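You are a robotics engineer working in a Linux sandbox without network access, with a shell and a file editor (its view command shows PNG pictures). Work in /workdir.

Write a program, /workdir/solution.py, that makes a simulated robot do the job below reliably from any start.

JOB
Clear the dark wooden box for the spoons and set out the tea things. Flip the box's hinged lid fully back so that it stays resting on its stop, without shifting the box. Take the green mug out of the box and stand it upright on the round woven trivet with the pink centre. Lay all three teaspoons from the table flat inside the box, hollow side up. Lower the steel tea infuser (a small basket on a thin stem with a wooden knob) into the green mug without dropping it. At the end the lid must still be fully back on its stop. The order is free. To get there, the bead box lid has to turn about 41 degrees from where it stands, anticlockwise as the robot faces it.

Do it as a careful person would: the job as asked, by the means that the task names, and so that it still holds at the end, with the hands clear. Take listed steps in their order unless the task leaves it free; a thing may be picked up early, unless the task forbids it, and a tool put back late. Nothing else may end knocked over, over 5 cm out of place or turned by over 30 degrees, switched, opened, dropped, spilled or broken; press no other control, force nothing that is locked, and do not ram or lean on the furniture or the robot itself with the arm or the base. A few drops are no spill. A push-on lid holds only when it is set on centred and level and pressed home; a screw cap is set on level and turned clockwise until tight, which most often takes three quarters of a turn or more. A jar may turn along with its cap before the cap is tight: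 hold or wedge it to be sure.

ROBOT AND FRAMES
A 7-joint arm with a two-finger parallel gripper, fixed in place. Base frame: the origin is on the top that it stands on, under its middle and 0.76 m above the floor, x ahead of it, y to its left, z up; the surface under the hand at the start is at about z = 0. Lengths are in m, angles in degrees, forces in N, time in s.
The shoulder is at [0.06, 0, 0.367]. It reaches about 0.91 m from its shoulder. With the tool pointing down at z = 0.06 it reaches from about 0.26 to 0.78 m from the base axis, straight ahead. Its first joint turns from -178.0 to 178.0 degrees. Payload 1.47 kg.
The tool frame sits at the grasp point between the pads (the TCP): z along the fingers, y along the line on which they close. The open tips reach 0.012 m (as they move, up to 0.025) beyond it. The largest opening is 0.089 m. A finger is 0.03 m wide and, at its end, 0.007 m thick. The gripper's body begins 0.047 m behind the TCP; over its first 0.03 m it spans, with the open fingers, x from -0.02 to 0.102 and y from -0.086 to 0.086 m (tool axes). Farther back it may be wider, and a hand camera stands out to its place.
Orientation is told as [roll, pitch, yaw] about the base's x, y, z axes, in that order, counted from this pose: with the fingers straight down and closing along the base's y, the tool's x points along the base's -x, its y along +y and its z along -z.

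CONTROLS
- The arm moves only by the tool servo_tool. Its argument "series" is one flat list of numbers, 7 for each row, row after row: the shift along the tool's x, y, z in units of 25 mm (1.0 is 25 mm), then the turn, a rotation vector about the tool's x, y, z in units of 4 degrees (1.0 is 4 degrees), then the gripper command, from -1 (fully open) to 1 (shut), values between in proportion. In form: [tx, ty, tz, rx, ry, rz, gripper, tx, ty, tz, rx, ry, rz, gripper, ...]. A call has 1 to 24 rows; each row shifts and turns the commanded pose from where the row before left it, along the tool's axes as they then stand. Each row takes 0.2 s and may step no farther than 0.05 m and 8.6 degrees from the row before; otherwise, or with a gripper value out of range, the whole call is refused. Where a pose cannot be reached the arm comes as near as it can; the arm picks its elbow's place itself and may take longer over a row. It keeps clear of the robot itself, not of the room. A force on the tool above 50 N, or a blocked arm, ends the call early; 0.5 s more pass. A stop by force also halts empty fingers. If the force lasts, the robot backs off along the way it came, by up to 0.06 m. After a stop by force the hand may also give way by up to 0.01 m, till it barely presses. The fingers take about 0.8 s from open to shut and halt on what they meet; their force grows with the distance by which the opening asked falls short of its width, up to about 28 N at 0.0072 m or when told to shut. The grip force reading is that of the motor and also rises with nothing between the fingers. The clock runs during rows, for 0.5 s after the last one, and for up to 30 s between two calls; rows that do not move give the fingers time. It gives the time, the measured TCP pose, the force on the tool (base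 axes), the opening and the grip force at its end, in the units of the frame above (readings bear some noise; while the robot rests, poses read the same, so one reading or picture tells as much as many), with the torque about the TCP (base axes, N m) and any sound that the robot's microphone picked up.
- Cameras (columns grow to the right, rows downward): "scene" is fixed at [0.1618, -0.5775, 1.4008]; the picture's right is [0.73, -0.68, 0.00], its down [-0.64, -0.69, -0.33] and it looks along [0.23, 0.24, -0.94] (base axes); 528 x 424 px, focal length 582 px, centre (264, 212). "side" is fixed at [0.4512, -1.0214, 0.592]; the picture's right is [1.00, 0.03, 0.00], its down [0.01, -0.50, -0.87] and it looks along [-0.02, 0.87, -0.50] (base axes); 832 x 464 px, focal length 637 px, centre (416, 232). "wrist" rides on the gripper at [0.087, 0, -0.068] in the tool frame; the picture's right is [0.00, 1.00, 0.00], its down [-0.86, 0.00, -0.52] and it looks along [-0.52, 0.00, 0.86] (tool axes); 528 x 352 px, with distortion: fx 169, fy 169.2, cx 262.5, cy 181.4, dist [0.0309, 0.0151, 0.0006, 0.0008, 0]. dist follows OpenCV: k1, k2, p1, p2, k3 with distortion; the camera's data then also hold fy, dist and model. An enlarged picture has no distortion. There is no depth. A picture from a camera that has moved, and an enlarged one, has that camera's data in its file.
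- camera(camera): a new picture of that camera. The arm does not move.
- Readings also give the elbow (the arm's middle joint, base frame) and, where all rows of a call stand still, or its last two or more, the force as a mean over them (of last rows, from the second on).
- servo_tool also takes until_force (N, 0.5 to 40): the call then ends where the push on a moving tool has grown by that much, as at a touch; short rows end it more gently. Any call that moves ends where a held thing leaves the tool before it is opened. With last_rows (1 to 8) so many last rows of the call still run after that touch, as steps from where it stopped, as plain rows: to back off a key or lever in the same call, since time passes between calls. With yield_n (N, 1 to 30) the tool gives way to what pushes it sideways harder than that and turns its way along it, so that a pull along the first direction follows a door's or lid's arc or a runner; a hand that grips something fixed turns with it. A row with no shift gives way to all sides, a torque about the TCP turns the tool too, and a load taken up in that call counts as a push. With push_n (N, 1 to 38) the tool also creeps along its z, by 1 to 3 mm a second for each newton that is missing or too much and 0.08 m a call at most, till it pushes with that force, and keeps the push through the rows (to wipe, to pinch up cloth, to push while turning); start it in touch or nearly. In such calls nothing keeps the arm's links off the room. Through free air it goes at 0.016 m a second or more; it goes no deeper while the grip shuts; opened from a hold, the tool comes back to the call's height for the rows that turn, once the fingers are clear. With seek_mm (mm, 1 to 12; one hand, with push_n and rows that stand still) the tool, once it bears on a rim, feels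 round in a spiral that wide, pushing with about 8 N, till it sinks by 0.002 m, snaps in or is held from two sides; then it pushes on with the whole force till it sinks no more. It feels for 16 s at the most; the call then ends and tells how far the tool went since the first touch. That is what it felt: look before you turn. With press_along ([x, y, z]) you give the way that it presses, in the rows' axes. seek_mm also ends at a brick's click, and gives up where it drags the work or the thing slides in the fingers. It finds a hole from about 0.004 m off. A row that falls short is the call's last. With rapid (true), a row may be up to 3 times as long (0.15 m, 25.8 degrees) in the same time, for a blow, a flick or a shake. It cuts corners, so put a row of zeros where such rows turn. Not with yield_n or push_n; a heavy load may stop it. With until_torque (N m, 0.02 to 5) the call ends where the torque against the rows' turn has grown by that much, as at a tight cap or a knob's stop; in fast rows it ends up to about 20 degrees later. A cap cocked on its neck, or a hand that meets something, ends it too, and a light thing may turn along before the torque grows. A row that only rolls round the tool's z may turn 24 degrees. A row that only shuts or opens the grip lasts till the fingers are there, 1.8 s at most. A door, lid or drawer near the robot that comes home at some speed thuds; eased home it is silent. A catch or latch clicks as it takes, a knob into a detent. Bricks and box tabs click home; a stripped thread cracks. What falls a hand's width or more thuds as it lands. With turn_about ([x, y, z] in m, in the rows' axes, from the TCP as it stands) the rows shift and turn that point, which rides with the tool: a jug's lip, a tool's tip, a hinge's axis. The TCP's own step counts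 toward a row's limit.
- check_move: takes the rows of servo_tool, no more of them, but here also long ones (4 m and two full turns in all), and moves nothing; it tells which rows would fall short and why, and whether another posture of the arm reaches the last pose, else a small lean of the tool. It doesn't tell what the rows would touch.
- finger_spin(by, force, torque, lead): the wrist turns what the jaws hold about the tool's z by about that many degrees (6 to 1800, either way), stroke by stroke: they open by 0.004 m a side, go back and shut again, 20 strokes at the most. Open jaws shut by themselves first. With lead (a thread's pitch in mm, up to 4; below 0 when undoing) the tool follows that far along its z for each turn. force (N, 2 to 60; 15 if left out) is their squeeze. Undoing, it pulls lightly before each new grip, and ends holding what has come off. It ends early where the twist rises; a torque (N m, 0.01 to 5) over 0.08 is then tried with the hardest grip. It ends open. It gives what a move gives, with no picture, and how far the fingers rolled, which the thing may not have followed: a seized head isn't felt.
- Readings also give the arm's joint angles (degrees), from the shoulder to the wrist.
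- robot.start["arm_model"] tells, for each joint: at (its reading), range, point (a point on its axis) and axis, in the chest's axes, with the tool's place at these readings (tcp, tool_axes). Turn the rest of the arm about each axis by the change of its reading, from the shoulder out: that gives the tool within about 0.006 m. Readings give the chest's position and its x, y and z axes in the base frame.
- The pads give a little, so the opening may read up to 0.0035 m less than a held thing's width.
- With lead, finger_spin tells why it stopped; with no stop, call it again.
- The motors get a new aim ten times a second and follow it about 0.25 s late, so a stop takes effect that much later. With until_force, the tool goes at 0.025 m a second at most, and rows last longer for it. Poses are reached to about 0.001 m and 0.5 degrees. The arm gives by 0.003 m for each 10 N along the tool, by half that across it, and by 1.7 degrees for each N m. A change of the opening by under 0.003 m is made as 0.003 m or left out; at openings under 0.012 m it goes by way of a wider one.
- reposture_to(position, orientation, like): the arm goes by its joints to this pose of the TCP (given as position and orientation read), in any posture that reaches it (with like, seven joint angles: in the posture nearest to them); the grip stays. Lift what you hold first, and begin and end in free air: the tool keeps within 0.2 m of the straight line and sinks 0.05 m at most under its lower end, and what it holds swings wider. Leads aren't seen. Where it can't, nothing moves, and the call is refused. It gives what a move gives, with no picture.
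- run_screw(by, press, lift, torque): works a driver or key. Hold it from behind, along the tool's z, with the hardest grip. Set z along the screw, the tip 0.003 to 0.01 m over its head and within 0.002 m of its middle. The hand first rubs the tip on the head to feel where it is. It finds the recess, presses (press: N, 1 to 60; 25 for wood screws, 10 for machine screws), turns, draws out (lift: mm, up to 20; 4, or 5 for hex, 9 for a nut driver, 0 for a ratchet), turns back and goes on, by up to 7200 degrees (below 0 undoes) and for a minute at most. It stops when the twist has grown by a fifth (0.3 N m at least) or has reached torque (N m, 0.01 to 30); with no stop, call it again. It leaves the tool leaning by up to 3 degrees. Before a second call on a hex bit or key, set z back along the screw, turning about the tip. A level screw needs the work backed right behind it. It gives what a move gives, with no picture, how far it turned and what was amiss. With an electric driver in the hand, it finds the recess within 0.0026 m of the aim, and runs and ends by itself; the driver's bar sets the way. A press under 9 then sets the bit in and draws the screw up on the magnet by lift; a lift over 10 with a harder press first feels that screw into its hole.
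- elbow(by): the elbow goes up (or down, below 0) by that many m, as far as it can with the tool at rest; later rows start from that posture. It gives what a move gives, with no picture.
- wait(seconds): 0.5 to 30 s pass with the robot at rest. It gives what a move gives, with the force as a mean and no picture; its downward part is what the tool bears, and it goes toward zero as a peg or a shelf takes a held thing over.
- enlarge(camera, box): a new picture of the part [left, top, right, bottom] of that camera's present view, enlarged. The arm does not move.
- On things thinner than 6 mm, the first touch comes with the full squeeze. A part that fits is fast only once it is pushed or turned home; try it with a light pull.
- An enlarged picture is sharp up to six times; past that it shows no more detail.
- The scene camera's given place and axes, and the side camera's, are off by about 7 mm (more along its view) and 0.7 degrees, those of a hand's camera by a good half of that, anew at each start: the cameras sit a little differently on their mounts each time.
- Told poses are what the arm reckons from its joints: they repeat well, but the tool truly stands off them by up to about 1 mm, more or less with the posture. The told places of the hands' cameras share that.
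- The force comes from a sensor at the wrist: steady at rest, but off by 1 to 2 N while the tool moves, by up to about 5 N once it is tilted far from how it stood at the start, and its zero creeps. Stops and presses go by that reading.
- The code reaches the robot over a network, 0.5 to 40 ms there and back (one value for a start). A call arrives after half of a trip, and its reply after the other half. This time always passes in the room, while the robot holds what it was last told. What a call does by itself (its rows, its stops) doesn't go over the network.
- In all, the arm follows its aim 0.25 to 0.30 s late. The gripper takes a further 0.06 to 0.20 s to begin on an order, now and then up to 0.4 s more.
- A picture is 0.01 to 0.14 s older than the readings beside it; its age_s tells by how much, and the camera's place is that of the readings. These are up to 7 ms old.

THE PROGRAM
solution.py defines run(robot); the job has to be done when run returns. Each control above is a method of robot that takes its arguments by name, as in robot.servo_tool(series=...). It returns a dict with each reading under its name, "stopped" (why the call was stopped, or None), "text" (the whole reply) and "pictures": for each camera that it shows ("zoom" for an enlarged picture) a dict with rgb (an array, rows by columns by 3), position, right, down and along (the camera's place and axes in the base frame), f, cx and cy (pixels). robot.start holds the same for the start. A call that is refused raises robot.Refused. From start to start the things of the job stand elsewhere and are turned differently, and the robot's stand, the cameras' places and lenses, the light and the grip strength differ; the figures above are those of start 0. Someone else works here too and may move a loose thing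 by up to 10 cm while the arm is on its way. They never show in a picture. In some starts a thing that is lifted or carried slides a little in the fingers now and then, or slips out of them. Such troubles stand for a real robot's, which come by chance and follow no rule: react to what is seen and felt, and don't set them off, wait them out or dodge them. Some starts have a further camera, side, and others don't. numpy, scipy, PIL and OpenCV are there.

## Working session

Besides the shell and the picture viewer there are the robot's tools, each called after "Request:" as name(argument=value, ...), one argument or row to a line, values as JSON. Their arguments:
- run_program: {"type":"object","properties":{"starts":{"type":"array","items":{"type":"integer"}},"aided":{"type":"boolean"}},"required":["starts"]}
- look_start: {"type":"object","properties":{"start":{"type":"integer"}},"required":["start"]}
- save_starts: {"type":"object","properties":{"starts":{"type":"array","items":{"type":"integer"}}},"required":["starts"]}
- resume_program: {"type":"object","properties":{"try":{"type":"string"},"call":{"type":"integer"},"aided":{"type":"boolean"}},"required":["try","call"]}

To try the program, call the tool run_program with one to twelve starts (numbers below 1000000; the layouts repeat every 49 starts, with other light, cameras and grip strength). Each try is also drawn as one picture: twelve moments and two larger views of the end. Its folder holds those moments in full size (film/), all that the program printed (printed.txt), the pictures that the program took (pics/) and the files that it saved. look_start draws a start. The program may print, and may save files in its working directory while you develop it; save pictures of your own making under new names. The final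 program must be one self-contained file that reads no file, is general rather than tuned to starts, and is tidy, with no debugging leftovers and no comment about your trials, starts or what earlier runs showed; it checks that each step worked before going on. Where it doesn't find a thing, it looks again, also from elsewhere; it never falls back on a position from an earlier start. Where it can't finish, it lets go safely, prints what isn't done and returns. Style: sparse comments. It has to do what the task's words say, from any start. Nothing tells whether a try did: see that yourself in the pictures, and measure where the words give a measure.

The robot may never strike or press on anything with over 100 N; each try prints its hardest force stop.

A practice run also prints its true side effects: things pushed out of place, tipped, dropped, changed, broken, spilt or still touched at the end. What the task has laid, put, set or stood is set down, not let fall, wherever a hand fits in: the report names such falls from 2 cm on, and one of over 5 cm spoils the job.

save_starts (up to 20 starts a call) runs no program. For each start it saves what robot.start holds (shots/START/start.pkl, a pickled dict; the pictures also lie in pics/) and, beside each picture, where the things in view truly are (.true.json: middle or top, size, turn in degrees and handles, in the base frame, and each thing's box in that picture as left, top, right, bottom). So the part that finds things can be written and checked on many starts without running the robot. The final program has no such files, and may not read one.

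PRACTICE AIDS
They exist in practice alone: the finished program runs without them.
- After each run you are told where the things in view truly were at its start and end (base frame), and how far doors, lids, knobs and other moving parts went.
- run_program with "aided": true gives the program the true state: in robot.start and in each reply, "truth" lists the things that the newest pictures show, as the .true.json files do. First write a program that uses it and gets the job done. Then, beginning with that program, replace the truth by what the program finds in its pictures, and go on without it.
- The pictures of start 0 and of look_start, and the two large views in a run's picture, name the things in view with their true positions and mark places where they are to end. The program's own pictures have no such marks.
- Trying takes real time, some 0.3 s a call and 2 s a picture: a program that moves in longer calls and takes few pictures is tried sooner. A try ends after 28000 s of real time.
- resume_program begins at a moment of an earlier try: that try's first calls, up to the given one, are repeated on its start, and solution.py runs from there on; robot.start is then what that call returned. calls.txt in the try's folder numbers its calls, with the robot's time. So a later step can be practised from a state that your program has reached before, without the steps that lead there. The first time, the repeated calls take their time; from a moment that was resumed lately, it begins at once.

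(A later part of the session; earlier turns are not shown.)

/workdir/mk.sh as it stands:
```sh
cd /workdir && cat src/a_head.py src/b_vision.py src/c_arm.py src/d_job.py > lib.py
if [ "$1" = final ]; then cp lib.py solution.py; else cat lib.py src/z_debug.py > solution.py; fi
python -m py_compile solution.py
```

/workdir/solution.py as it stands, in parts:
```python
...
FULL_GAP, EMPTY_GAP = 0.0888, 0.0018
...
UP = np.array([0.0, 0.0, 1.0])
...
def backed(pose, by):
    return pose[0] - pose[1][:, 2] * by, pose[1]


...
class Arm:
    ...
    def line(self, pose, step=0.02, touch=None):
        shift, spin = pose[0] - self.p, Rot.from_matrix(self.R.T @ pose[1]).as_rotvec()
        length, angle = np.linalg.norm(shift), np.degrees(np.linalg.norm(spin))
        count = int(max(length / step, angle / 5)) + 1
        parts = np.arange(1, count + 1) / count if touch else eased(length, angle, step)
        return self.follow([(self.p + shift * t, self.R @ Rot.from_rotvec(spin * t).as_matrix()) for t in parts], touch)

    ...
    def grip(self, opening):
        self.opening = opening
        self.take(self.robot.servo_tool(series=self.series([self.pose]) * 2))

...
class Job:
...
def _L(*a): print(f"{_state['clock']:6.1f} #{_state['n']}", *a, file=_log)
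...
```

```bash
cd /workdir && sed -n '/grip missed/,$p' runs/016_start23/log.txt | sed 's/ q \[[^]]*\]//' | grep -v "reposture\|check_move" | cut -c1-150 | sed -n 1,34p
```

```text
 169.6 #111 !! the grip missed
 169.6 #111 > recover
 171.1 #112   . servo_tool 5  [0.4152, 0.1235, 0.0853] [0.2, 0.1, -173.0] F [0.1, 0.5, 0.0] [-0.09, 0.02, 0.0] gap 0.03    15.3s
 171.1 #112 > move_spoon
 173.5 #113   . servo_tool 9  [0.4149, 0.1233, 0.3002] [0.2, 0.2, -173.0] F [0.0, 0.4, -0.2] [-0.05, 0.0, 0.02] gap 0.03    23.7s
 175.1 #114   . servo_tool 2  [0.4152, 0.1235, 0.3002] [0.2, 0.2, -173.0] F [0.1, 0.1, 0.0] [-0.03, 0.01, 0.02] gap 0.0883    14.3s
 176.7 #116   . servo_tool 1  [0.4163, 0.1234, 0.2998] [0.2, 0.2, -160.8] F [0.1, 0.2, -0.6] [-0.04, 0.02, 0.01] gap 0.0883    7.4s
 176.7 #117   T teaspoon (0.476, 0.158, 0.007) 7.0 5  [-0.001, 0.015]
 176.7 #117   look 26
 176.7 #117   = find_spoons [[[0.4811, -0.0558, 2.8802] 0.912] [[0.4723, 0.1566, 5.0083] 0.642] [[0.3912, 0.2426, 174.0] 0.407] [[0.4014, 0.2808, -40.
 176.7 #117 > level_spoon
 176.7 #117   = level_spoon False
 176.7 #118 > pick
 178.9 #119   . servo_tool 2  [0.4162, 0.1233, 0.2997] [0.2, 0.1, -161.2] F [0.2, 0.3, -0.4] [-0.05, 0.02, 0.01] gap 0.03    17.0s
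 181.1 #120   . servo_tool 8  [0.4616, 0.1554, 0.107] [0.1, -0.1, -174.8] F [0.1, 0.0, 0.0] [0.0, 0.01, 0.02] gap 0.03    20.2s
 181.1 #121   look 27
 184.7 #122   . servo_tool 15 4 [0.4634, 0.1551, 0.0336] [0.1, 0.0, -174.8] F [0.6, 0.4, 0.0] [-0.07, 0.09, 0.0] gap 0.03    31.9s
 186.0 #123   . servo_tool 4 4 [0.4621, 0.1562, 0.0273] [0.1, -0.1, -175.3] F [0.2, 0.2, 0.0] [-0.03, 0.04, 0.0] gap 0.03    11.2s
 187.3 #124   . servo_tool 2  [0.4621, 0.1563, 0.0274] [0.1, -0.1, -175.3] F [0.3, 0.2, 0.0] [-0.04, 0.05, 0.0] gap 0.0127    11.2s
 188.8 #125   . servo_tool 9 2 [0.4624, 0.1559, 0.0254] [0.1, -0.1, -175.3] F [0.4, 0.1, 0.3] [-0.04, 0.08, 0.01] gap 0.0127 stopped in row 5: the for
 190.1 #126   . servo_tool 2  [0.4624, 0.1559, 0.0254] [-0.2, 0.4, -175.3] F [0.2, 0.4, 0.5] [-0.04, 0.01, 0.01] gap 0.0077    11.0s
 192.1 #127   . servo_tool 7  [0.4624, 0.1563, 0.107] [0.1, 0.0, -174.8] F [0.1, 0.2, -0.2] [-0.04, 0.02, 0.0] gap 0.0077    16.0s
 192.1 #127 > lay_in_box
 197.1 #128   . servo_tool 18  [0.7124, 0.0804, 0.1115] [-4.1, -0.3, -179.9] F [0.3, 0.4, -0.2] [-0.07, 0.06, 0.02] gap 0.0077    42.4s
 197.1 #129   T teaspoon (0.726, 0.082, 0.093) 0.0 8  [0.083, 0.103]
 197.1 #129   look 28
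 197.1 #129   = fit_box [[0.6998, 0.0716, 0.1599] 0.445]
 198.3 #130   . servo_tool 1  [0.7123, 0.0803, 0.1091] [-3.7, 0.0, -179.9] F [0.3, 0.2, -0.2] [-0.05, 0.04, 0.02] gap 0.0077    9.3s
 198.3 #130 > set_down
 201.7 #131   . servo_tool 14 2.5 [0.7122, 0.0854, 0.0433] [-4.0, 0.3, 179.6] F [0.5, 0.1, -0.4] [-0.01, 0.08, 0.02] gap 0.0077    28.9s
 204.6 #132   . servo_tool 15 2.5 [0.713, 0.0856, 0.0314] [-4.2, -0.2, 179.9] F [0.5, 0.1, 0.4] [-0.02, 0.04, 0.02] gap 0.0077 stopped in row 12: the 
 205.8 #133   . servo_tool 2  [0.7132, 0.0855, 0.0319] [-4.2, -0.1, 179.9] F [0.7, 0.2, 1.3] [-0.09, 0.02, 0.02] gap 0.0127    9.7s
 208.5 #134   . servo_tool 11  [0.7119, 0.081, 0.1133] [-4.2, -0.2, 179.9] F [0.2, 0.1, -0.2] [-0.04, 0.02, 0.01] gap 0.0127    23.3s
 210.7 #135   . servo_tool 8  [0.7115, 0.0818, 0.2999] [0.0, 0.1, 180.0] F [0.5, 0.5, -0.4] [-0.1, 0.07, 0.01] gap 0.0127    18.7s
```

```bash
cd /workdir && cat > src/z_inject.py <<'E'

_done = set()
_ts = Job.take_stock
def ts(s):
    _ts(s); global _job; _job = s
    s.trivet = s.trivet + [0.06, -0.06, 0]; s.infuser = s.infuser + [-0.05, 0.07, 0]
    s.loose = [s.loose[0] + [0.07, 0.05, 30]] + s.loose[1:]
    s.box = s.box + [-0.04, -0.05, 12]; s.mug = s.mug + [-0.04, -0.05, 12]
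Job.take_stock = ts
_pk0 = Job.pick
def pk(s, name, *a):
    _pk0(s, name, *a)
    if name in _done: return
    _done.add(name); arm = s.arm; load, arm.load = arm.load, None
    _L('INJECT', name)
    arm.line((arm.p + {'mug': 0.012, 'infuser': 0.006, 'spoon': 0.06}[name] * UP, arm.R))
    arm.grip(min(arm.gap + 0.03, FULL_GAP)); arm.line(backed(arm.pose, 0.05)); arm.grip(0.0)
    arm.load = load
Job.pick = pk
E
sh mk.sh; cat src/z_inject.py >> solution.py
```

```text
(no output)
```

Request:
run_program(
  starts=[149,167,171,192],
  aided=true,
)

```text
start 149: the program ran to its end; ended at 446 s after 301 calls; force stops 0; side effects: spilled 5 ml or g; something was spilt; picture: runs/022_start149/film.png
truly, at the start (base frame, m): bead box lid middle [0.7, 0.105, 0.124], turned to 58.6 degrees (shut 0.0, open 100.0); mug middle [0.698, 0.075, 0.054], turned 0.0 degrees; round weaving middle [0.437, 0.336, 0.021], turned 0.0 degrees; teaspoon middle [0.3, -0.035, 0.007], turned 167.0 degrees; bead box top [0.7, 0.07, 0.006], turned 0.0 degrees; teaspoon middle [0.503, -0.073, 0.007], turned -17.0 degrees; teaspoon middle [0.428, 0.183, 0.007], turned -172.0 degrees; filled tea infuser middle [0.793, 0.309, 0.07], turned 91.0 degrees; tea bag tag middle [0.302, 0.418, 0.063], turned to 1.2 degrees (shut -35.0, open 35.0); cream mug middle [0.332, 0.444, 0.061], turned 0.0 degrees; long speckled yarn middle [0.311, 0.286, 0.006]; short speckled yarn middle [0.323, 0.284, 0.005]; thick speckled yarn middle [0.304, 0.26, 0.007]; charcoal yarn middle [0.309, 0.277, 0.004]; slate yarn middle [0.309, 0.271, 0.003]; blue-grey yarn middle [0.284, 0.286, 0.005]
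truly, at the end (base frame, m): bead box lid middle [0.7, 0.159, 0.132], turned to 100.0 degrees (shut 0.0, open 100.0); mug middle [0.457, 0.344, 0.07], turned 9.0 degrees; round weaving middle [0.437, 0.336, 0.019], turned 0.0 degrees; teaspoon middle [0.677, 0.035, 0.013], turned -180.0 degrees; bead box top [0.7, 0.07, 0.006], turned 0.0 degrees; teaspoon middle [0.724, 0.062, 0.013], turned 1.0 degrees; teaspoon middle [0.677, 0.087, 0.013], turned 179.0 degrees; filled tea infuser middle [0.439, 0.335, 0.099], turned 49.0 degrees; bead box middle [0.7, 0.07, 0.028], turned 0.0 degrees; count key middle [0.81, 0.189, 0.02], slid to -0.0 (shut 0.0, open 0.003); row counter middle [0.81, 0.205, 0.01], turned 0.0 degrees; red clear key middle [0.825, 0.223, 0.02], slid to -0.0 (shut 0.0, open 0.003); ten-centimetre embroidery hoop middle [0.545, 0.312, 0.005], turned 159.0 degrees; ten-centimetre embroidery hoop outer ring middle [0.547, 0.316, 0.005], turned 159.0 degrees; smallest embroidery hoop middle [0.648, 0.344, 0.014], turned 100.0 degrees; smallest embroidery hoop outer ring middle [0.652, 0.345, 0.014], turned 100.0 degrees
truly, parts that move: bead box lid turns from 0 (shut) to 100 (open) degrees: 58.6 at the start, 58.6 to 100 on the way, 100 at the end; tea bag tag turns from -35 (shut) to 35 (open) degrees: 1.2 at the start, -1.4 to 1.2 on the way, -0.1 at the end; count key slides from 0 (shut) to 3 (open) mm: -0 at the start, -0 to -0 on the way, -0 at the end; smallest embroidery hoop screw turns from 0 (shut) to 360 (open) degrees: 0 at the start, 0 to 0 on the way, 0 at the end; ten-centimetre embroidery hoop screw turns from 0 (shut) to 360 (open) degrees: 0 at the start, 0 to 0 on the way, 0 at the end; red clear key slides from 0 (shut) to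 3 (open) mm: -0 at the start, -0 to -0 on the way, -0 at the end
open the lid: the box is no longer where it was
open the lid: the lid did not stay back
stand the mug on the trivet: the thing slipped out of the fingers
lay spoon 1 in the box: the grip missed
lay spoon 1 in the box: the thing slipped out of the fingers
lower the infuser into the mug: the thing slipped out of the fingers
All done.
clock 445.9 real 1684 cpu 33

start 167: the program ran to its end; ended at 385 s after 245 calls; force stops 0; side effects: none; picture: runs/022_start167/film.png
truly, at the start (base frame, m): bead box lid middle [0.498, -0.35, 0.124], turned to 58.6 degrees (shut 0.0, open 100.0); mug middle [0.476, -0.37, 0.054], turned -45.0 degrees; round weaving middle [0.476, -0.001, 0.021], turned -45.0 degrees; teaspoon middle [0.12, -0.206, 0.007], turned 116.0 degrees; bead box top [0.474, -0.374, 0.006], turned -45.0 degrees; teaspoon middle [0.262, -0.38, 0.007], turned -171.0 degrees; teaspoon middle [0.369, -0.15, 0.007], turned -52.0 degrees; filled tea infuser middle [0.752, -0.314, 0.07], turned 63.0 degrees; bead box middle [0.474, -0.374, 0.028], turned -45.0 degrees
truly, at the end (base frame, m): bead box lid middle [0.537, -0.311, 0.132], turned to 100.0 degrees (shut 0.0, open 100.0); mug middle [0.494, -0.013, 0.07], turned -38.0 degrees; round weaving middle [0.476, 0.0, 0.019], turned -45.0 degrees; teaspoon middle [0.437, -0.385, 0.013], turned 138.0 degrees; bead box top [0.474, -0.374, 0.006], turned -45.0 degrees; teaspoon middle [0.471, -0.346, 0.013], turned 135.0 degrees; teaspoon middle [0.484, -0.396, 0.013], turned -45.0 degrees; filled tea infuser middle [0.479, 0.001, 0.099], turned 25.0 degrees; bead box middle [0.474, -0.374, 0.028], turned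 -45.0 degrees; count key middle [0.636, -0.368, 0.02], slid to -0.0 (shut 0.0, open 0.003); row counter middle [0.647, -0.357, 0.01], turned -45.0 degrees; red clear key middle [0.67, -0.354, 0.02], slid to -0.0 (shut 0.0, open 0.003); ten-centimetre embroidery hoop middle [0.535, -0.094, 0.005], turned 114.0 degrees; ten-centimetre embroidery hoop outer ring middle [0.539, -0.092, 0.005], turned 114.0 degrees; smallest embroidery hoop middle [0.631, -0.144, 0.014], turned 55.0 degrees; smallest embroidery hoop outer ring middle [0.635, -0.146, 0.014], turned 55.0 degrees
truly, parts that move: bead box lid turns from 0 (shut) to 100 (open) degrees: 58.6 at the start, 58.6 to 100 on the way, 100 at the end; smallest embroidery hoop screw turns from 0 (shut) to 360 (open) degrees: 0 at the start, 0 to 0 on the way, 0 at the end; tea bag tag turns from -35 (shut) to 35 (open) degrees: 1.2 at the start, 0.1 to 1.2 on the way, 0.1 at the end; count key slides from 0 (shut) to 3 (open) mm: -0 at the start, -0 to -0 on the way, -0 at the end; red clear key slides from 0 (shut) to 3 (open) mm: -0 at the start, -0 to -0 on the way, -0 at the end; ten-centimetre embroidery hoop screw turns from 0 (shut) to 360 (open) degrees: 0 at the start, 0 to 0 on the way, 0 at the end; pattern book cover turns from 0 (shut) to 175 (open) degrees: -0 at the start, -0 to -0 on the way, -0 at the end; small spray bottle trigger turns from 0 (shut) to 20 (open) degrees: -0 at the start, -0 to -0 on the way, -0 at the end
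stand the mug on the trivet: the thing slipped out of the fingers
lay spoon 1 in the box: the thing slipped out of the fingers
lower the infuser into the mug: the thing slipped out of the fingers
All done.
clock 384.8 real 1306 cpu 31

start 171: the program ran to its end; ended at 301 s after 197 calls; force stops 0; side effects: none; picture: runs/022_start171/film.png
truly, at the start (base frame, m): bead box lid middle [0.498, -0.35, 0.124], turned to 58.6 degrees (shut 0.0, open 100.0); mug middle [0.476, -0.37, 0.054], turned -45.0 degrees; round weaving middle [0.476, -0.001, 0.021], turned -45.0 degrees; teaspoon middle [0.337, -0.479, 0.007], turned 124.0 degrees; bead box top [0.474, -0.374, 0.006], turned -45.0 degrees; teaspoon middle [0.082, -0.222, 0.007], turned 110.0 degrees; teaspoon middle [0.255, -0.066, 0.007], turned 177.0 degrees; filled tea infuser middle [0.8, -0.128, 0.07], turned -77.0 degrees; coral yarn ball middle [0.623, -0.025, 0.056], turned -45.0 degrees; ten-centimetre embroidery hoop middle [0.535, -0.094, 0.005], turned 114.0 degrees; ten-centimetre embroidery hoop outer ring middle [0.539, -0.092, 0.005], turned 114.0 degrees; cream mug middle [0.477, 0.15, 0.061], turned -45.0 degrees; tea bag tag middle [0.438, 0.153, 0.063], turned to 1.2 degrees (shut -35.0, open 35.0); short speckled yarn middle [0.358, 0.044, 0.005]; long speckled yarn middle [0.351, 0.053, 0.006]; amber jar candle middle [0.605, 0.08, 0.044], turned -56.0 degrees
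truly, at the end (base frame, m): bead box lid middle [0.537, -0.311, 0.132], turned to 100.0 degrees (shut 0.0, open 100.0); mug middle [0.497, -0.004, 0.07], turned -36.0 degrees; round weaving middle [0.477, 0.0, 0.019], turned -46.0 degrees; teaspoon middle [0.337, -0.479, 0.007], turned 124.0 degrees; bead box top [0.474, -0.374, 0.006], turned -45.0 degrees; teaspoon middle [0.232, -0.263, 0.007], turned -165.0 degrees; teaspoon middle [0.255, -0.066, 0.007], turned 177.0 degrees; filled tea infuser middle [0.481, 0.008, 0.099], turned -124.0 degrees; bead box middle [0.474, -0.374, 0.028], turned -45.0 degrees; row counter middle [0.647, -0.357, 0.01], turned -45.0 degrees; ten-centimetre embroidery hoop middle [0.535, -0.094, 0.005], turned 114.0 degrees; ten-centimetre embroidery hoop outer ring middle [0.539, -0.092, 0.005], turned 114.0 degrees; smallest embroidery hoop middle [0.631, -0.144, 0.014], turned 55.0 degrees; smallest embroidery hoop outer ring middle [0.635, -0.146, 0.014], turned 55.0 degrees; plain bamboo ring middle [0.631, -0.141, 0.005], turned -45.0 degrees; smallest embroidery hoop screw middle [0.675, -0.166, 0.014], turned to 0.0 degrees (shut 0.0, open 360.0)
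truly, parts that move: bead box lid turns from 0 (shut) to 100 (open) degrees: 58.6 at the start, 58.6 to 100 on the way, 100 at the end; tea bag tag turns from -35 (shut) to 35 (open) degrees: 1.2 at the start, -0.4 to 1.2 on the way, -0.4 at the end; count key slides from 0 (shut) to 3 (open) mm: -0 at the start, -0 to -0 on the way, -0 at the end; red clear key slides from 0 (shut) to 3 (open) mm: -0 at the start, -0 to -0 on the way, -0 at the end; smallest embroidery hoop screw turns from 0 (shut) to 360 (open) degrees: 0 at the start, 0 to 0 on the way, 0 at the end; ten-centimetre embroidery hoop screw turns from 0 (shut) to 360 (open) degrees: 0 at the start, 0 to 0 on the way, 0 at the end; pattern book cover turns from 0 (shut) to 175 (open) degrees: -0 at the start, -0 to -0 on the way, -0 at the end; small spray bottle trigger turns from 0 (shut) to 20 (open) degrees: -0 at the start, -0 to -0 on the way, -0 at the end
stand the mug on the trivet: the thing slipped out of the fingers
lay spoon 1 in the box: the thing slipped out of the fingers
lay spoon 1 in the box: the arm fell short of its aim
lay spoon 1 in the box: the arm fell short of its aim
lay spoon 1 in the box: the arm fell short of its aim
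lay spoon 1 in the box: the arm fell short of its aim
lower the infuser into the mug: the arm fell short of its aim
lower the infuser into the mug: the arm fell short of its aim
lower the infuser into the mug: the arm fell short of its aim
lower the infuser into the mug: the thing slipped out of the fingers
Not done: only 0 spoons are in the box
clock 301.1 real 402 cpu 25

start 192: the program ran to its end; ended at 429 s after 285 calls; force stops 0; side effects: none; picture: runs/022_start192/film.png
truly, at the start (base frame, m): bead box lid middle [0.7, 0.105, 0.124], turned to 58.6 degrees (shut 0.0, open 100.0); mug middle [0.698, 0.075, 0.054], turned 0.0 degrees; round weaving middle [0.437, 0.336, 0.021], turned 0.0 degrees; teaspoon middle [0.47, -0.078, 0.007], turned -21.0 degrees; bead box top [0.7, 0.07, 0.006], turned 0.0 degrees; teaspoon middle [0.231, 0.114, 0.007], turned -19.0 degrees; teaspoon middle [0.452, 0.175, 0.007], turned 29.0 degrees; filled tea infuser middle [0.692, 0.25, 0.07], turned 69.0 degrees
truly, at the end (base frame, m): bead box lid middle [0.7, 0.159, 0.132], turned to 100.0 degrees (shut 0.0, open 100.0); mug middle [0.456, 0.344, 0.07], turned 1.0 degrees; round weaving middle [0.437, 0.338, 0.019], turned -1.0 degrees; teaspoon middle [0.724, 0.037, 0.013], turned 0.0 degrees; bead box top [0.7, 0.07, 0.006], turned 0.0 degrees; teaspoon middle [0.68, 0.062, 0.013], turned 0.0 degrees; teaspoon middle [0.723, 0.088, 0.013], turned -1.0 degrees; filled tea infuser middle [0.438, 0.344, 0.099], turned 90.0 degrees; bead box middle [0.7, 0.07, 0.028], turned 0.0 degrees; count key middle [0.81, 0.189, 0.02], slid to -0.0 (shut 0.0, open 0.003); row counter middle [0.81, 0.205, 0.01], turned 0.0 degrees; red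 clear key middle [0.825, 0.223, 0.02], slid to -0.0 (shut 0.0, open 0.003); ten-centimetre embroidery hoop middle [0.544, 0.312, 0.005], turned 159.0 degrees; ten-centimetre embroidery hoop outer ring middle [0.546, 0.316, 0.005], turned 159.0 degrees; smallest embroidery hoop middle [0.648, 0.344, 0.014], turned 100.0 degrees; smallest embroidery hoop outer ring middle [0.652, 0.345, 0.014], turned 100.0 degrees
truly, parts that move: bead box lid turns from 0 (shut) to 100 (open) degrees: 58.6 at the start, 58.6 to 100 on the way, 100 at the end; tea bag tag turns from -35 (shut) to 35 (open) degrees: 1.2 at the start, 0.4 to 1.2 on the way, 0.4 at the end; count key slides from 0 (shut) to 3 (open) mm: -0 at the start, -0 to -0 on the way, -0 at the end; smallest embroidery hoop screw turns from 0 (shut) to 360 (open) degrees: 0 at the start, 0 to 0 on the way, 0 at the end; ten-centimetre embroidery hoop screw turns from 0 (shut) to 360 (open) degrees: 0 at the start, 0 to 0 on the way, 0 at the end; red clear key slides from 0 (shut) to 3 (open) mm: -0 at the start, -0 to -0 on the way, -0 at the end
stand the mug on the trivet: the thing slipped out of the fingers
lay spoon 1 in the box: the thing slipped out of the fingers
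lower the infuser into the mug: the thing slipped out of the fingers
All done.
clock 428.9 real 571 cpu 35
```

```bash
cd /workdir && f(){ sed -E 's/ F \[[^]]*\] \[[^]]*\]//; s/ +[0-9.]+s$//; s/servo_tool/s/' | cut -c1-170; }; sed -n '/INJECT spoon/,$p' runs/022_start171/log.txt | f | head -24; echo ======; sed -n '/> open_lid/,/> move_mug/p' runs/022_start149/log.txt | grep -v "look \|reposture" | f | head -70
```

```text
 166.2 #106 INJECT spoon
 168.4 #107   . s 5  [0.0822, -0.2201, 0.0856] [-0.2, 0.1, 111.3] gap 0.0067 q [-132.9, 22.1, 63.2, 156.1, 123.3, -23.4, -128.4]
 170.0 #108   . s 2  [0.0821, -0.2202, 0.0856] [-0.2, 0.1, 111.3] gap 0.0368 q [-132.9, 22.1, 63.1, 156.1, 123.2, -23.4, -128.4]
 171.4 #109   . s 4  [0.0816, -0.2207, 0.1352] [-0.2, 0.1, 111.3] gap 0.0368 q [-158.0, 21.1, 87.0, 153.3, 138.3, -32.5, -145.6]
 173.0 #110   . s 2  [0.0818, -0.2207, 0.1352] [-0.2, 0.1, 111.3] gap 0.0 q [-158.0, 21.2, 87.0, 153.2, 138.3, -32.5, -145.6]
 174.2 #111   . s 3  [0.0825, -0.2209, 0.1072] [0.1, -0.2, 111.2] gap 0.0 q [-142.8, 21.7, 72.8, 154.5, 130.7, -27.9, -136.5]
 174.2 #111 !! the thing slipped out of the fingers
 174.2 #111 > recover
 175.6 #112   . s 2  [0.0822, -0.2207, 0.1071] [0.1, -0.2, 111.2] gap 0.0141 q [-142.9, 21.7, 72.9, 154.6, 130.6, -27.9, -136.5]
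 177.2 #113   . s 5  [0.082, -0.2203, 0.1673] [0.1, -0.2, 111.2] gap 0.0141 q [-170.2, 25.1, 101.2, 152.2, 140.0, -40.5, -146.4]
 177.2 #113 > move_spoon
 179.0 #114   . s 6  [0.0868, -0.2687, 0.2998] [-0.1, 0.2, 111.1] gap 0.0141 q [-168.4, 44.8, 114.7, 134.5, 137.9, -73.0, -142.1]
 180.8 #115   . s 2  [0.0868, -0.2687, 0.2997] [-0.1, 0.2, 111.1] gap 0.089 q [-168.4, 44.8, 114.6, 134.5, 137.9, -73.0, -142.1]
 180.8 #116   . reposture_to REFUSED it found no way there; nothing moved
 182.3 #117   . s 4  [0.0868, -0.2687, 0.3006] [0.0, 0.2, 95.8] gap 0.089 q [-171.3, 40.1, 114.6, 133.7, 141.4, -70.3, -131.2]
 183.1 #118   . s 1  [0.0869, -0.2686, 0.2996] [-0.1, -0.3, 95.9] gap 0.089 q [-170.6, 40.1, 113.8, 133.4, 141.5, -70.4, -131.4]
 183.1 #119   T teaspoon (0.092, -0.243, 0.007) 111.0 0  [0.0, 0.014]
 183.1 #119   look 25
 183.1 #119   = find_spoons [[[0.092, -0.2427, 110.9917] 1.022] [[0.2559, -0.0672, 174.3719] 0.854] [[0.0768, -0.0888, -164.5] 0.355] [[0.1939, -0.1255, -21.6281] 0.274] 
 183.1 #119 > level_spoon
 183.1 #119   = level_spoon False
 183.1 #120   . check_move every row is in reach
 183.1 #120 > pick
 185.2 #121   . s 2  [0.0869, -0.2686, 0.2996] [-0.1, -0.3, 95.8] gap 0.0304 q [-170.6, 40.1, 113.8, 133.5, 141.5, -70.4, -131.4]
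======
  40.6 #36 > open_lid
  55.7 #38   . s 1  [0.6208, -0.0401, 0.3003] [0.1, -0.1, -168.3] gap 0.0889 q [-4.7, 18.9, 0.7, 97.0, -0.4, 64.2, -15.6]
  55.7 #39   = fit_lid 79.000
  55.7 #39   = fit_box [[0.6623, 0.0189, 10.1169] 0.137]
  55.7 #39   = fit_box [[0.6994, 0.0651, 0.1227] 0.313]
  55.7 #39   = fit_box [[0.6991, 0.0652, 0.136] 0.313]
  55.7 #39   = fit_box [[0.6994, 0.0651, 0.1318] 0.312]
  55.7 #39   = fit_box [[0.6992, 0.0648, 2.3942] 0.287]
  55.7 #39   = fit_box [[0.7021, 0.0622, -4.519] 0.267]
  55.7 #39   = fit_lid 62.500
  58.2 #40   . s 2  [0.6208, -0.0401, 0.3003] [0.1, -0.1, -168.3] gap 0.0261 q [-4.7, 18.9, 0.7, 97.0, -0.4, 64.2, -15.6]
  60.6 #41   . s 9  [0.6486, 0.0417, 0.2467] [-27.5, 0.2, -179.8] gap 0.0261 q [-11.5, 29.4, 7.7, 93.6, 27.0, 62.4, -18.8]
  60.6 #42   = fit_box [[0.7011, 0.0565, -0.014] 0.398]
  60.6 #42 !! the box is no longer where it was
  60.6 #42 > recover
  60.6 #42 > open_lid
  62.5 #43   . s 6  [0.6481, 0.0416, 0.3002] [-0.1, 0.4, -179.7] gap 0.0261 q [3.6, 24.0, 0.5, 89.6, -0.1, 65.9, 3.8]
  64.3 #44   . s 2  [0.6482, 0.0416, 0.2997] [-0.1, 0.4, -179.7] gap 0.0889 q [3.6, 24.1, 0.5, 89.7, -0.1, 65.9, 3.8]
  65.8 #46   . s 1  [0.6517, 0.0058, 0.2997] [0.2, 0.0, -180.0] gap 0.0889 q [1.1, 24.8, -0.6, 88.5, 0.0, 66.7, 0.6]
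  65.8 #47   = fit_lid 63.000
  65.8 #47   = fit_box [[0.6987, 0.0577, 0.0901] 0.318]
  65.8 #47   = fit_lid 65.500
  67.9 #48   . s 2  [0.6517, 0.006, 0.2997] [0.2, 0.0, -180.0] gap 0.0257 q [1.1, 24.8, -0.6, 88.5, 0.0, 66.7, 0.6]
  69.7 #49   . s 6  [0.6503, 0.0433, 0.2522] [-25.0, -0.1, -179.9] gap 0.0257 q [-9.9, 29.0, 7.0, 92.7, 24.4, 62.6, -16.1]
  69.7 #50   = fit_box [[0.7026, 0.0559, 0.4942] 0.365]
  72.7 #51   . s 12 3 [0.6523, 0.0669, 0.1976] [-24.5, 0.1, 179.7] gap 0.0257 q [-7.7, 33.1, 7.7, 95.8, 25.3, 54.4, -16.3]
  77.2 #52   . s 20  [0.6508, 0.1589, 0.2083] [10.0, 0.0, -180.0] gap 0.0257 q [21.6, 36.6, -4.5, 85.3, -7.8, 61.5, 21.9]
  79.0 #53   . s 6  [0.6506, 0.1732, 0.2844] [10.0, 0.0, -179.9] gap 0.0257 q [22.6, 33.5, -4.1, 77.5, -7.5, 72.5, 21.6]
  80.2 #54   . s 3  [0.6508, 0.1729, 0.3002] [0.1, 0.2, -179.8] gap 0.0257 q [17.4, 29.8, -1.4, 80.8, 0.6, 69.2, 15.8]
  81.7 #55   . s 2  [0.6508, 0.1725, 0.2999] [0.1, 0.2, -179.8] gap 0.0889 q [17.4, 29.8, -1.4, 80.9, 0.6, 69.2, 15.8]
  85.2 #57   . s 1  [0.6506, 0.0057, 0.2993] [-0.3, -0.1, 179.7] gap 0.0889 q [0.7, 24.7, -0.4, 88.8, 0.5, 66.7, 0.5]
  85.2 #58   T bead box lid (0.7, 0.148, 0.133) None None 91.8 
  85.2 #58   = fit_lid 35.000
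  85.2 #58   = fit_box [[0.7055, 0.0617, 0.0442] 0.275]
  85.2 #58   = fit_lid 95.000
  85.2 #58 !! the lid did not stay back
  85.2 #58 > recover
  85.2 #58 > open_lid
  87.0 #60   . s 1  [0.6557, 0.0116, 0.3002] [-0.3, -0.1, -179.9] gap 0.0889 q [1.1, 25.7, -0.1, 87.1, 0.4, 67.3, 0.7]
  87.0 #61   = fit_lid 95.000
  87.0 #61   = fit_box [[0.6983, 0.0687, 0.1483] 0.381]
  87.0 #61   = fit_lid 92.500
  89.1 #62   . s 2  [0.6557, 0.0117, 0.2999] [-0.3, -0.1, 179.8] gap 0.0265 q [1.1, 25.7, -0.2, 87.1, 0.4, 67.3, 1.0]
  90.9 #63   . s 6  [0.6471, 0.1534, 0.268] [2.7, -0.3, -179.8] gap 0.0265 q [13.7, 30.2, 2.4, 85.3, -4.1, 65.6, 17.3]
  90.9 #64   = fit_box [[0.7005, 0.0695, -0.2285] 0.510]
  93.9 #65   . s 12 3 [0.6488, 0.1506, 0.21] [2.3, 0.0, -179.8] gap 0.0265 q [13.3, 33.7, 2.2, 89.8, -4.1, 57.3, 17.3]
  95.4 #66   . s 5  [0.6482, 0.1716, 0.2085] [10.1, 0.0, -179.8] gap 0.0265 q [19.7, 36.9, -0.3, 84.5, -10.6, 62.4, 24.6]
  97.2 #67   . s 6  [0.6473, 0.1845, 0.2847] [10.0, 0.1, -179.9] gap 0.0265 q [20.8, 33.6, 0.1, 77.2, -9.9, 72.9, 24.0]
  98.4 #68   . s 3  [0.6475, 0.1843, 0.3006] [0.3, 0.1, -179.9] gap 0.0265 q [15.4, 29.9, 2.8, 80.6, -1.8, 69.4, 18.4]
  99.9 #69   . s 2  [0.6477, 0.1843, 0.3003] [0.2, 0.1, -179.9] gap 0.0889 q [15.4, 30.0, 2.8, 80.6, -1.8, 69.4, 18.4]
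 101.8 #71   . s 1  [0.649, 0.0187, 0.3003] [-0.2, -0.2, -179.9] gap 0.0889 q [2.4, 24.4, -0.8, 89.0, 0.6, 66.8, 1.4]
 101.8 #72   T bead box lid (0.7, 0.159, 0.132) None None 100.0 
 101.8 #72   = fit_lid 101.000
 101.8 #72   = fit_box [[0.699, 0.0684, -0.1107] 0.437]
 101.8 #72   = fit_lid 101.000
 101.8 #72 > move_mug
```

```bash
cd /workdir && f(){ sed -E 's/ F \[[^]]*\] \[[^]]*\]//; s/ +[0-9.]+s$//; s/servo_tool/s/' | cut -c1-150; }; sed -n '/#121 /,$p' runs/022_start171/log.txt | grep -v "look\|EXTRA\|= \|> [rp]" | f | awk 'NR<=36'; echo; sed -n '/INJECT infuser/,$p' runs/022_start149/log.txt | grep " T filled" | head; grep -h "= fit_box" runs/01[468]*/log.txt | awk '{gsub(/\]/,"",$NF); print $NF}' | sort -n | awk '{a[NR]=$1} END{for(p=1;p<100;p+=7) printf "%s ", a[int(NR*p/100)+1]; print NR}'
```

```text
 185.2 #121   . s 2  [0.0869, -0.2686, 0.2996] [-0.1, -0.3, 95.8] gap 0.0304 q [-170.6, 40.1, 113.8, 133.5, 141.5, -70.4, -131.4]
 187.5 #122   . s 8  [0.0916, -0.243, 0.1073] [0.3, 0.0, 111.1] gap 0.0304 q [-144.4, 33.9, 77.7, 152.7, 116.5, -37.8, -122.5]
 191.3 #124   . s 15 4 [0.0918, -0.2432, 0.0322] [-0.2, 0.2, 111.0] gap 0.0304 q [-123.0, 37.6, 53.0, 156.8, 86.8, -29.0, -93.9]
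 192.5 #125   . s 3 4 [0.0918, -0.2426, 0.0272] [0.2, -0.1, 110.9] gap 0.0304 q [-121.8, 38.8, 51.8, 156.8, 84.5, -29.9, -91.6]
 193.9 #126   . s 2  [0.0918, -0.2427, 0.0272] [0.2, -0.1, 110.9] gap 0.0131 q [-121.8, 38.8, 51.8, 156.8, 84.4, -29.9, -91.5]
 195.1 #127   . s 9 2 [0.0915, -0.2429, 0.0254] [0.2, -0.1, 110.9] gap 0.0131 q [-121.6, 39.2, 51.4, 156.9, 83.5, -30.0, -90.8] stopped in row 3: the 
 196.5 #128   . s 2  [0.0915, -0.2428, 0.0254] [0.2, -0.1, 110.9] gap 0.0067 q [-121.5, 39.2, 51.4, 156.9, 83.5, -30.0, -90.8]
 198.5 #129   . s 7  [0.0923, -0.2427, 0.1067] [-0.2, 0.0, 111.0] gap 0.0067 q [-143.4, 31.9, 76.0, 152.0, 119.3, -35.8, -125.4]
 202.6 #130   . s 24  [0.1973, -0.2765, 0.1059] [0.1, 0.0, -171.0] gap 0.0067 q [-127.7, 82.1, 85.7, 141.7, 91.5, -81.2, -175.4]
 202.6 #130 !! the arm fell short of its aim
 203.8 #131   . s 3  [0.1967, -0.2763, 0.1357] [0.1, 0.0, -171.1] gap 0.0067 q [-128.2, 90.5, 92.8, 141.7, 91.9, -92.1, -175.5]
 205.3 #132   . s 10  [0.2328, -0.2626, 0.1247] [0.4, -0.4, -164.9] gap 0.0067 q [-120.3, 81.1, 88.6, 140.4, 94.2, -82.7, -175.3]
 205.3 #132 !! the arm fell short of its aim
 210.7 #133   . s 24 2.5 [0.2325, -0.2626, 0.056] [0.4, -0.4, -165.0] gap 0.0067 q [-116.6, 77.5, 75.3, 139.8, 86.6, -71.5, -172.9]
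 213.6 #134   . s 13 2.5 [0.2321, -0.2628, 0.0252] [0.4, -0.4, -164.9] gap 0.0067 q [-114.8, 79.2, 70.3, 138.6, 81.9, -69.4, -171.6] stopped in row 12
 215.0 #135   . s 2  [0.2321, -0.2628, 0.0253] [0.4, -0.4, -164.9] gap 0.0208 q [-114.9, 79.2, 70.3, 138.6, 82.0, -69.4, -171.7]
 216.6 #136   . s 5  [0.2321, -0.263, 0.0855] [0.5, -0.4, -164.9] gap 0.0208 q [-118.1, 75.0, 80.0, 140.3, 91.7, -72.6, -174.4]
 216.6 #136 > move_spoon
 218.4 #137   . s 9  [0.2335, -0.2606, 0.216] [0.3, -0.4, -165.4] gap 0.0208 q [-119.6, 83.1, 104.4, 137.7, 105.1, -94.9, -175.0]
 218.4 #137 !! the arm fell short of its aim
 219.6 #138   . s 5  [0.2342, -0.2595, 0.2365] [0.5, -0.4, -165.9] gap 0.0208 q [-119.6, 80.2, 106.9, 136.4, 108.6, -94.8, -175.1]
 219.6 #138 !! the arm fell short of its aim
 219.6 #138 > move_spoon
 220.7 #139   . s 3  [0.2345, -0.2574, 0.2526] [0.5, -0.4, -165.9] gap 0.0208 q [-119.6, 78.2, 108.9, 135.4, 111.3, -94.9, -175.4]
 220.7 #139 !! the arm fell short of its aim
 220.7 #139 > move_spoon
 221.5 #140   . s 2  [0.2356, -0.2558, 0.2642] [0.6, 0.0, -166.4] gap 0.0208 q [-119.8, 76.8, 110.5, 134.7, 113.2, -94.7, -175.3]
 221.5 #140 !! the arm fell short of its aim
 221.5 #140 > lower_infuser
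 222.3 #141   . s 2  [0.2356, -0.2536, 0.2723] [0.6, 0.0, -166.4] gap 0.0208 q [-119.7, 76.3, 111.7, 134.3, 114.3, -95.2, -175.2]
 222.3 #141 !! the arm fell short of its aim
 222.3 #141 > lower_infuser
 223.2 #142   . s 2  [0.2364, -0.2529, 0.2792] [0.5, 0.0, -166.9] gap 0.0208 q [-119.8, 74.7, 112.2, 133.5, 115.8, -94.7, -175.3]
 223.2 #142 !! the arm fell short of its aim
 223.2 #142 > lower_infuser
 224.0 #143   . s 1  [0.2371, -0.2508, 0.2884] [0.6, 0.0, -166.9] gap 0.0208 q [-119.8, 73.2, 113.1, 132.7, 117.4, -94.6, -175.6]

 404.1 #274   T filled tea infuser (0.792, 0.309, 0.07) 90.0 0  [0.0, 0.14]
 425.8 #288   T filled tea infuser (0.387, 0.357, 0.225) 49.0 0  [0.155, 0.295]
 443.5 #298   T filled tea infuser (0.439, 0.335, 0.099) 49.0 1  [0.029, 0.17]
0.093 0.110 0.119 0.131 0.187 0.307 0.381 0.420 0.442 0.455 0.469 0.481 0.496 0.508 0.538 620
```

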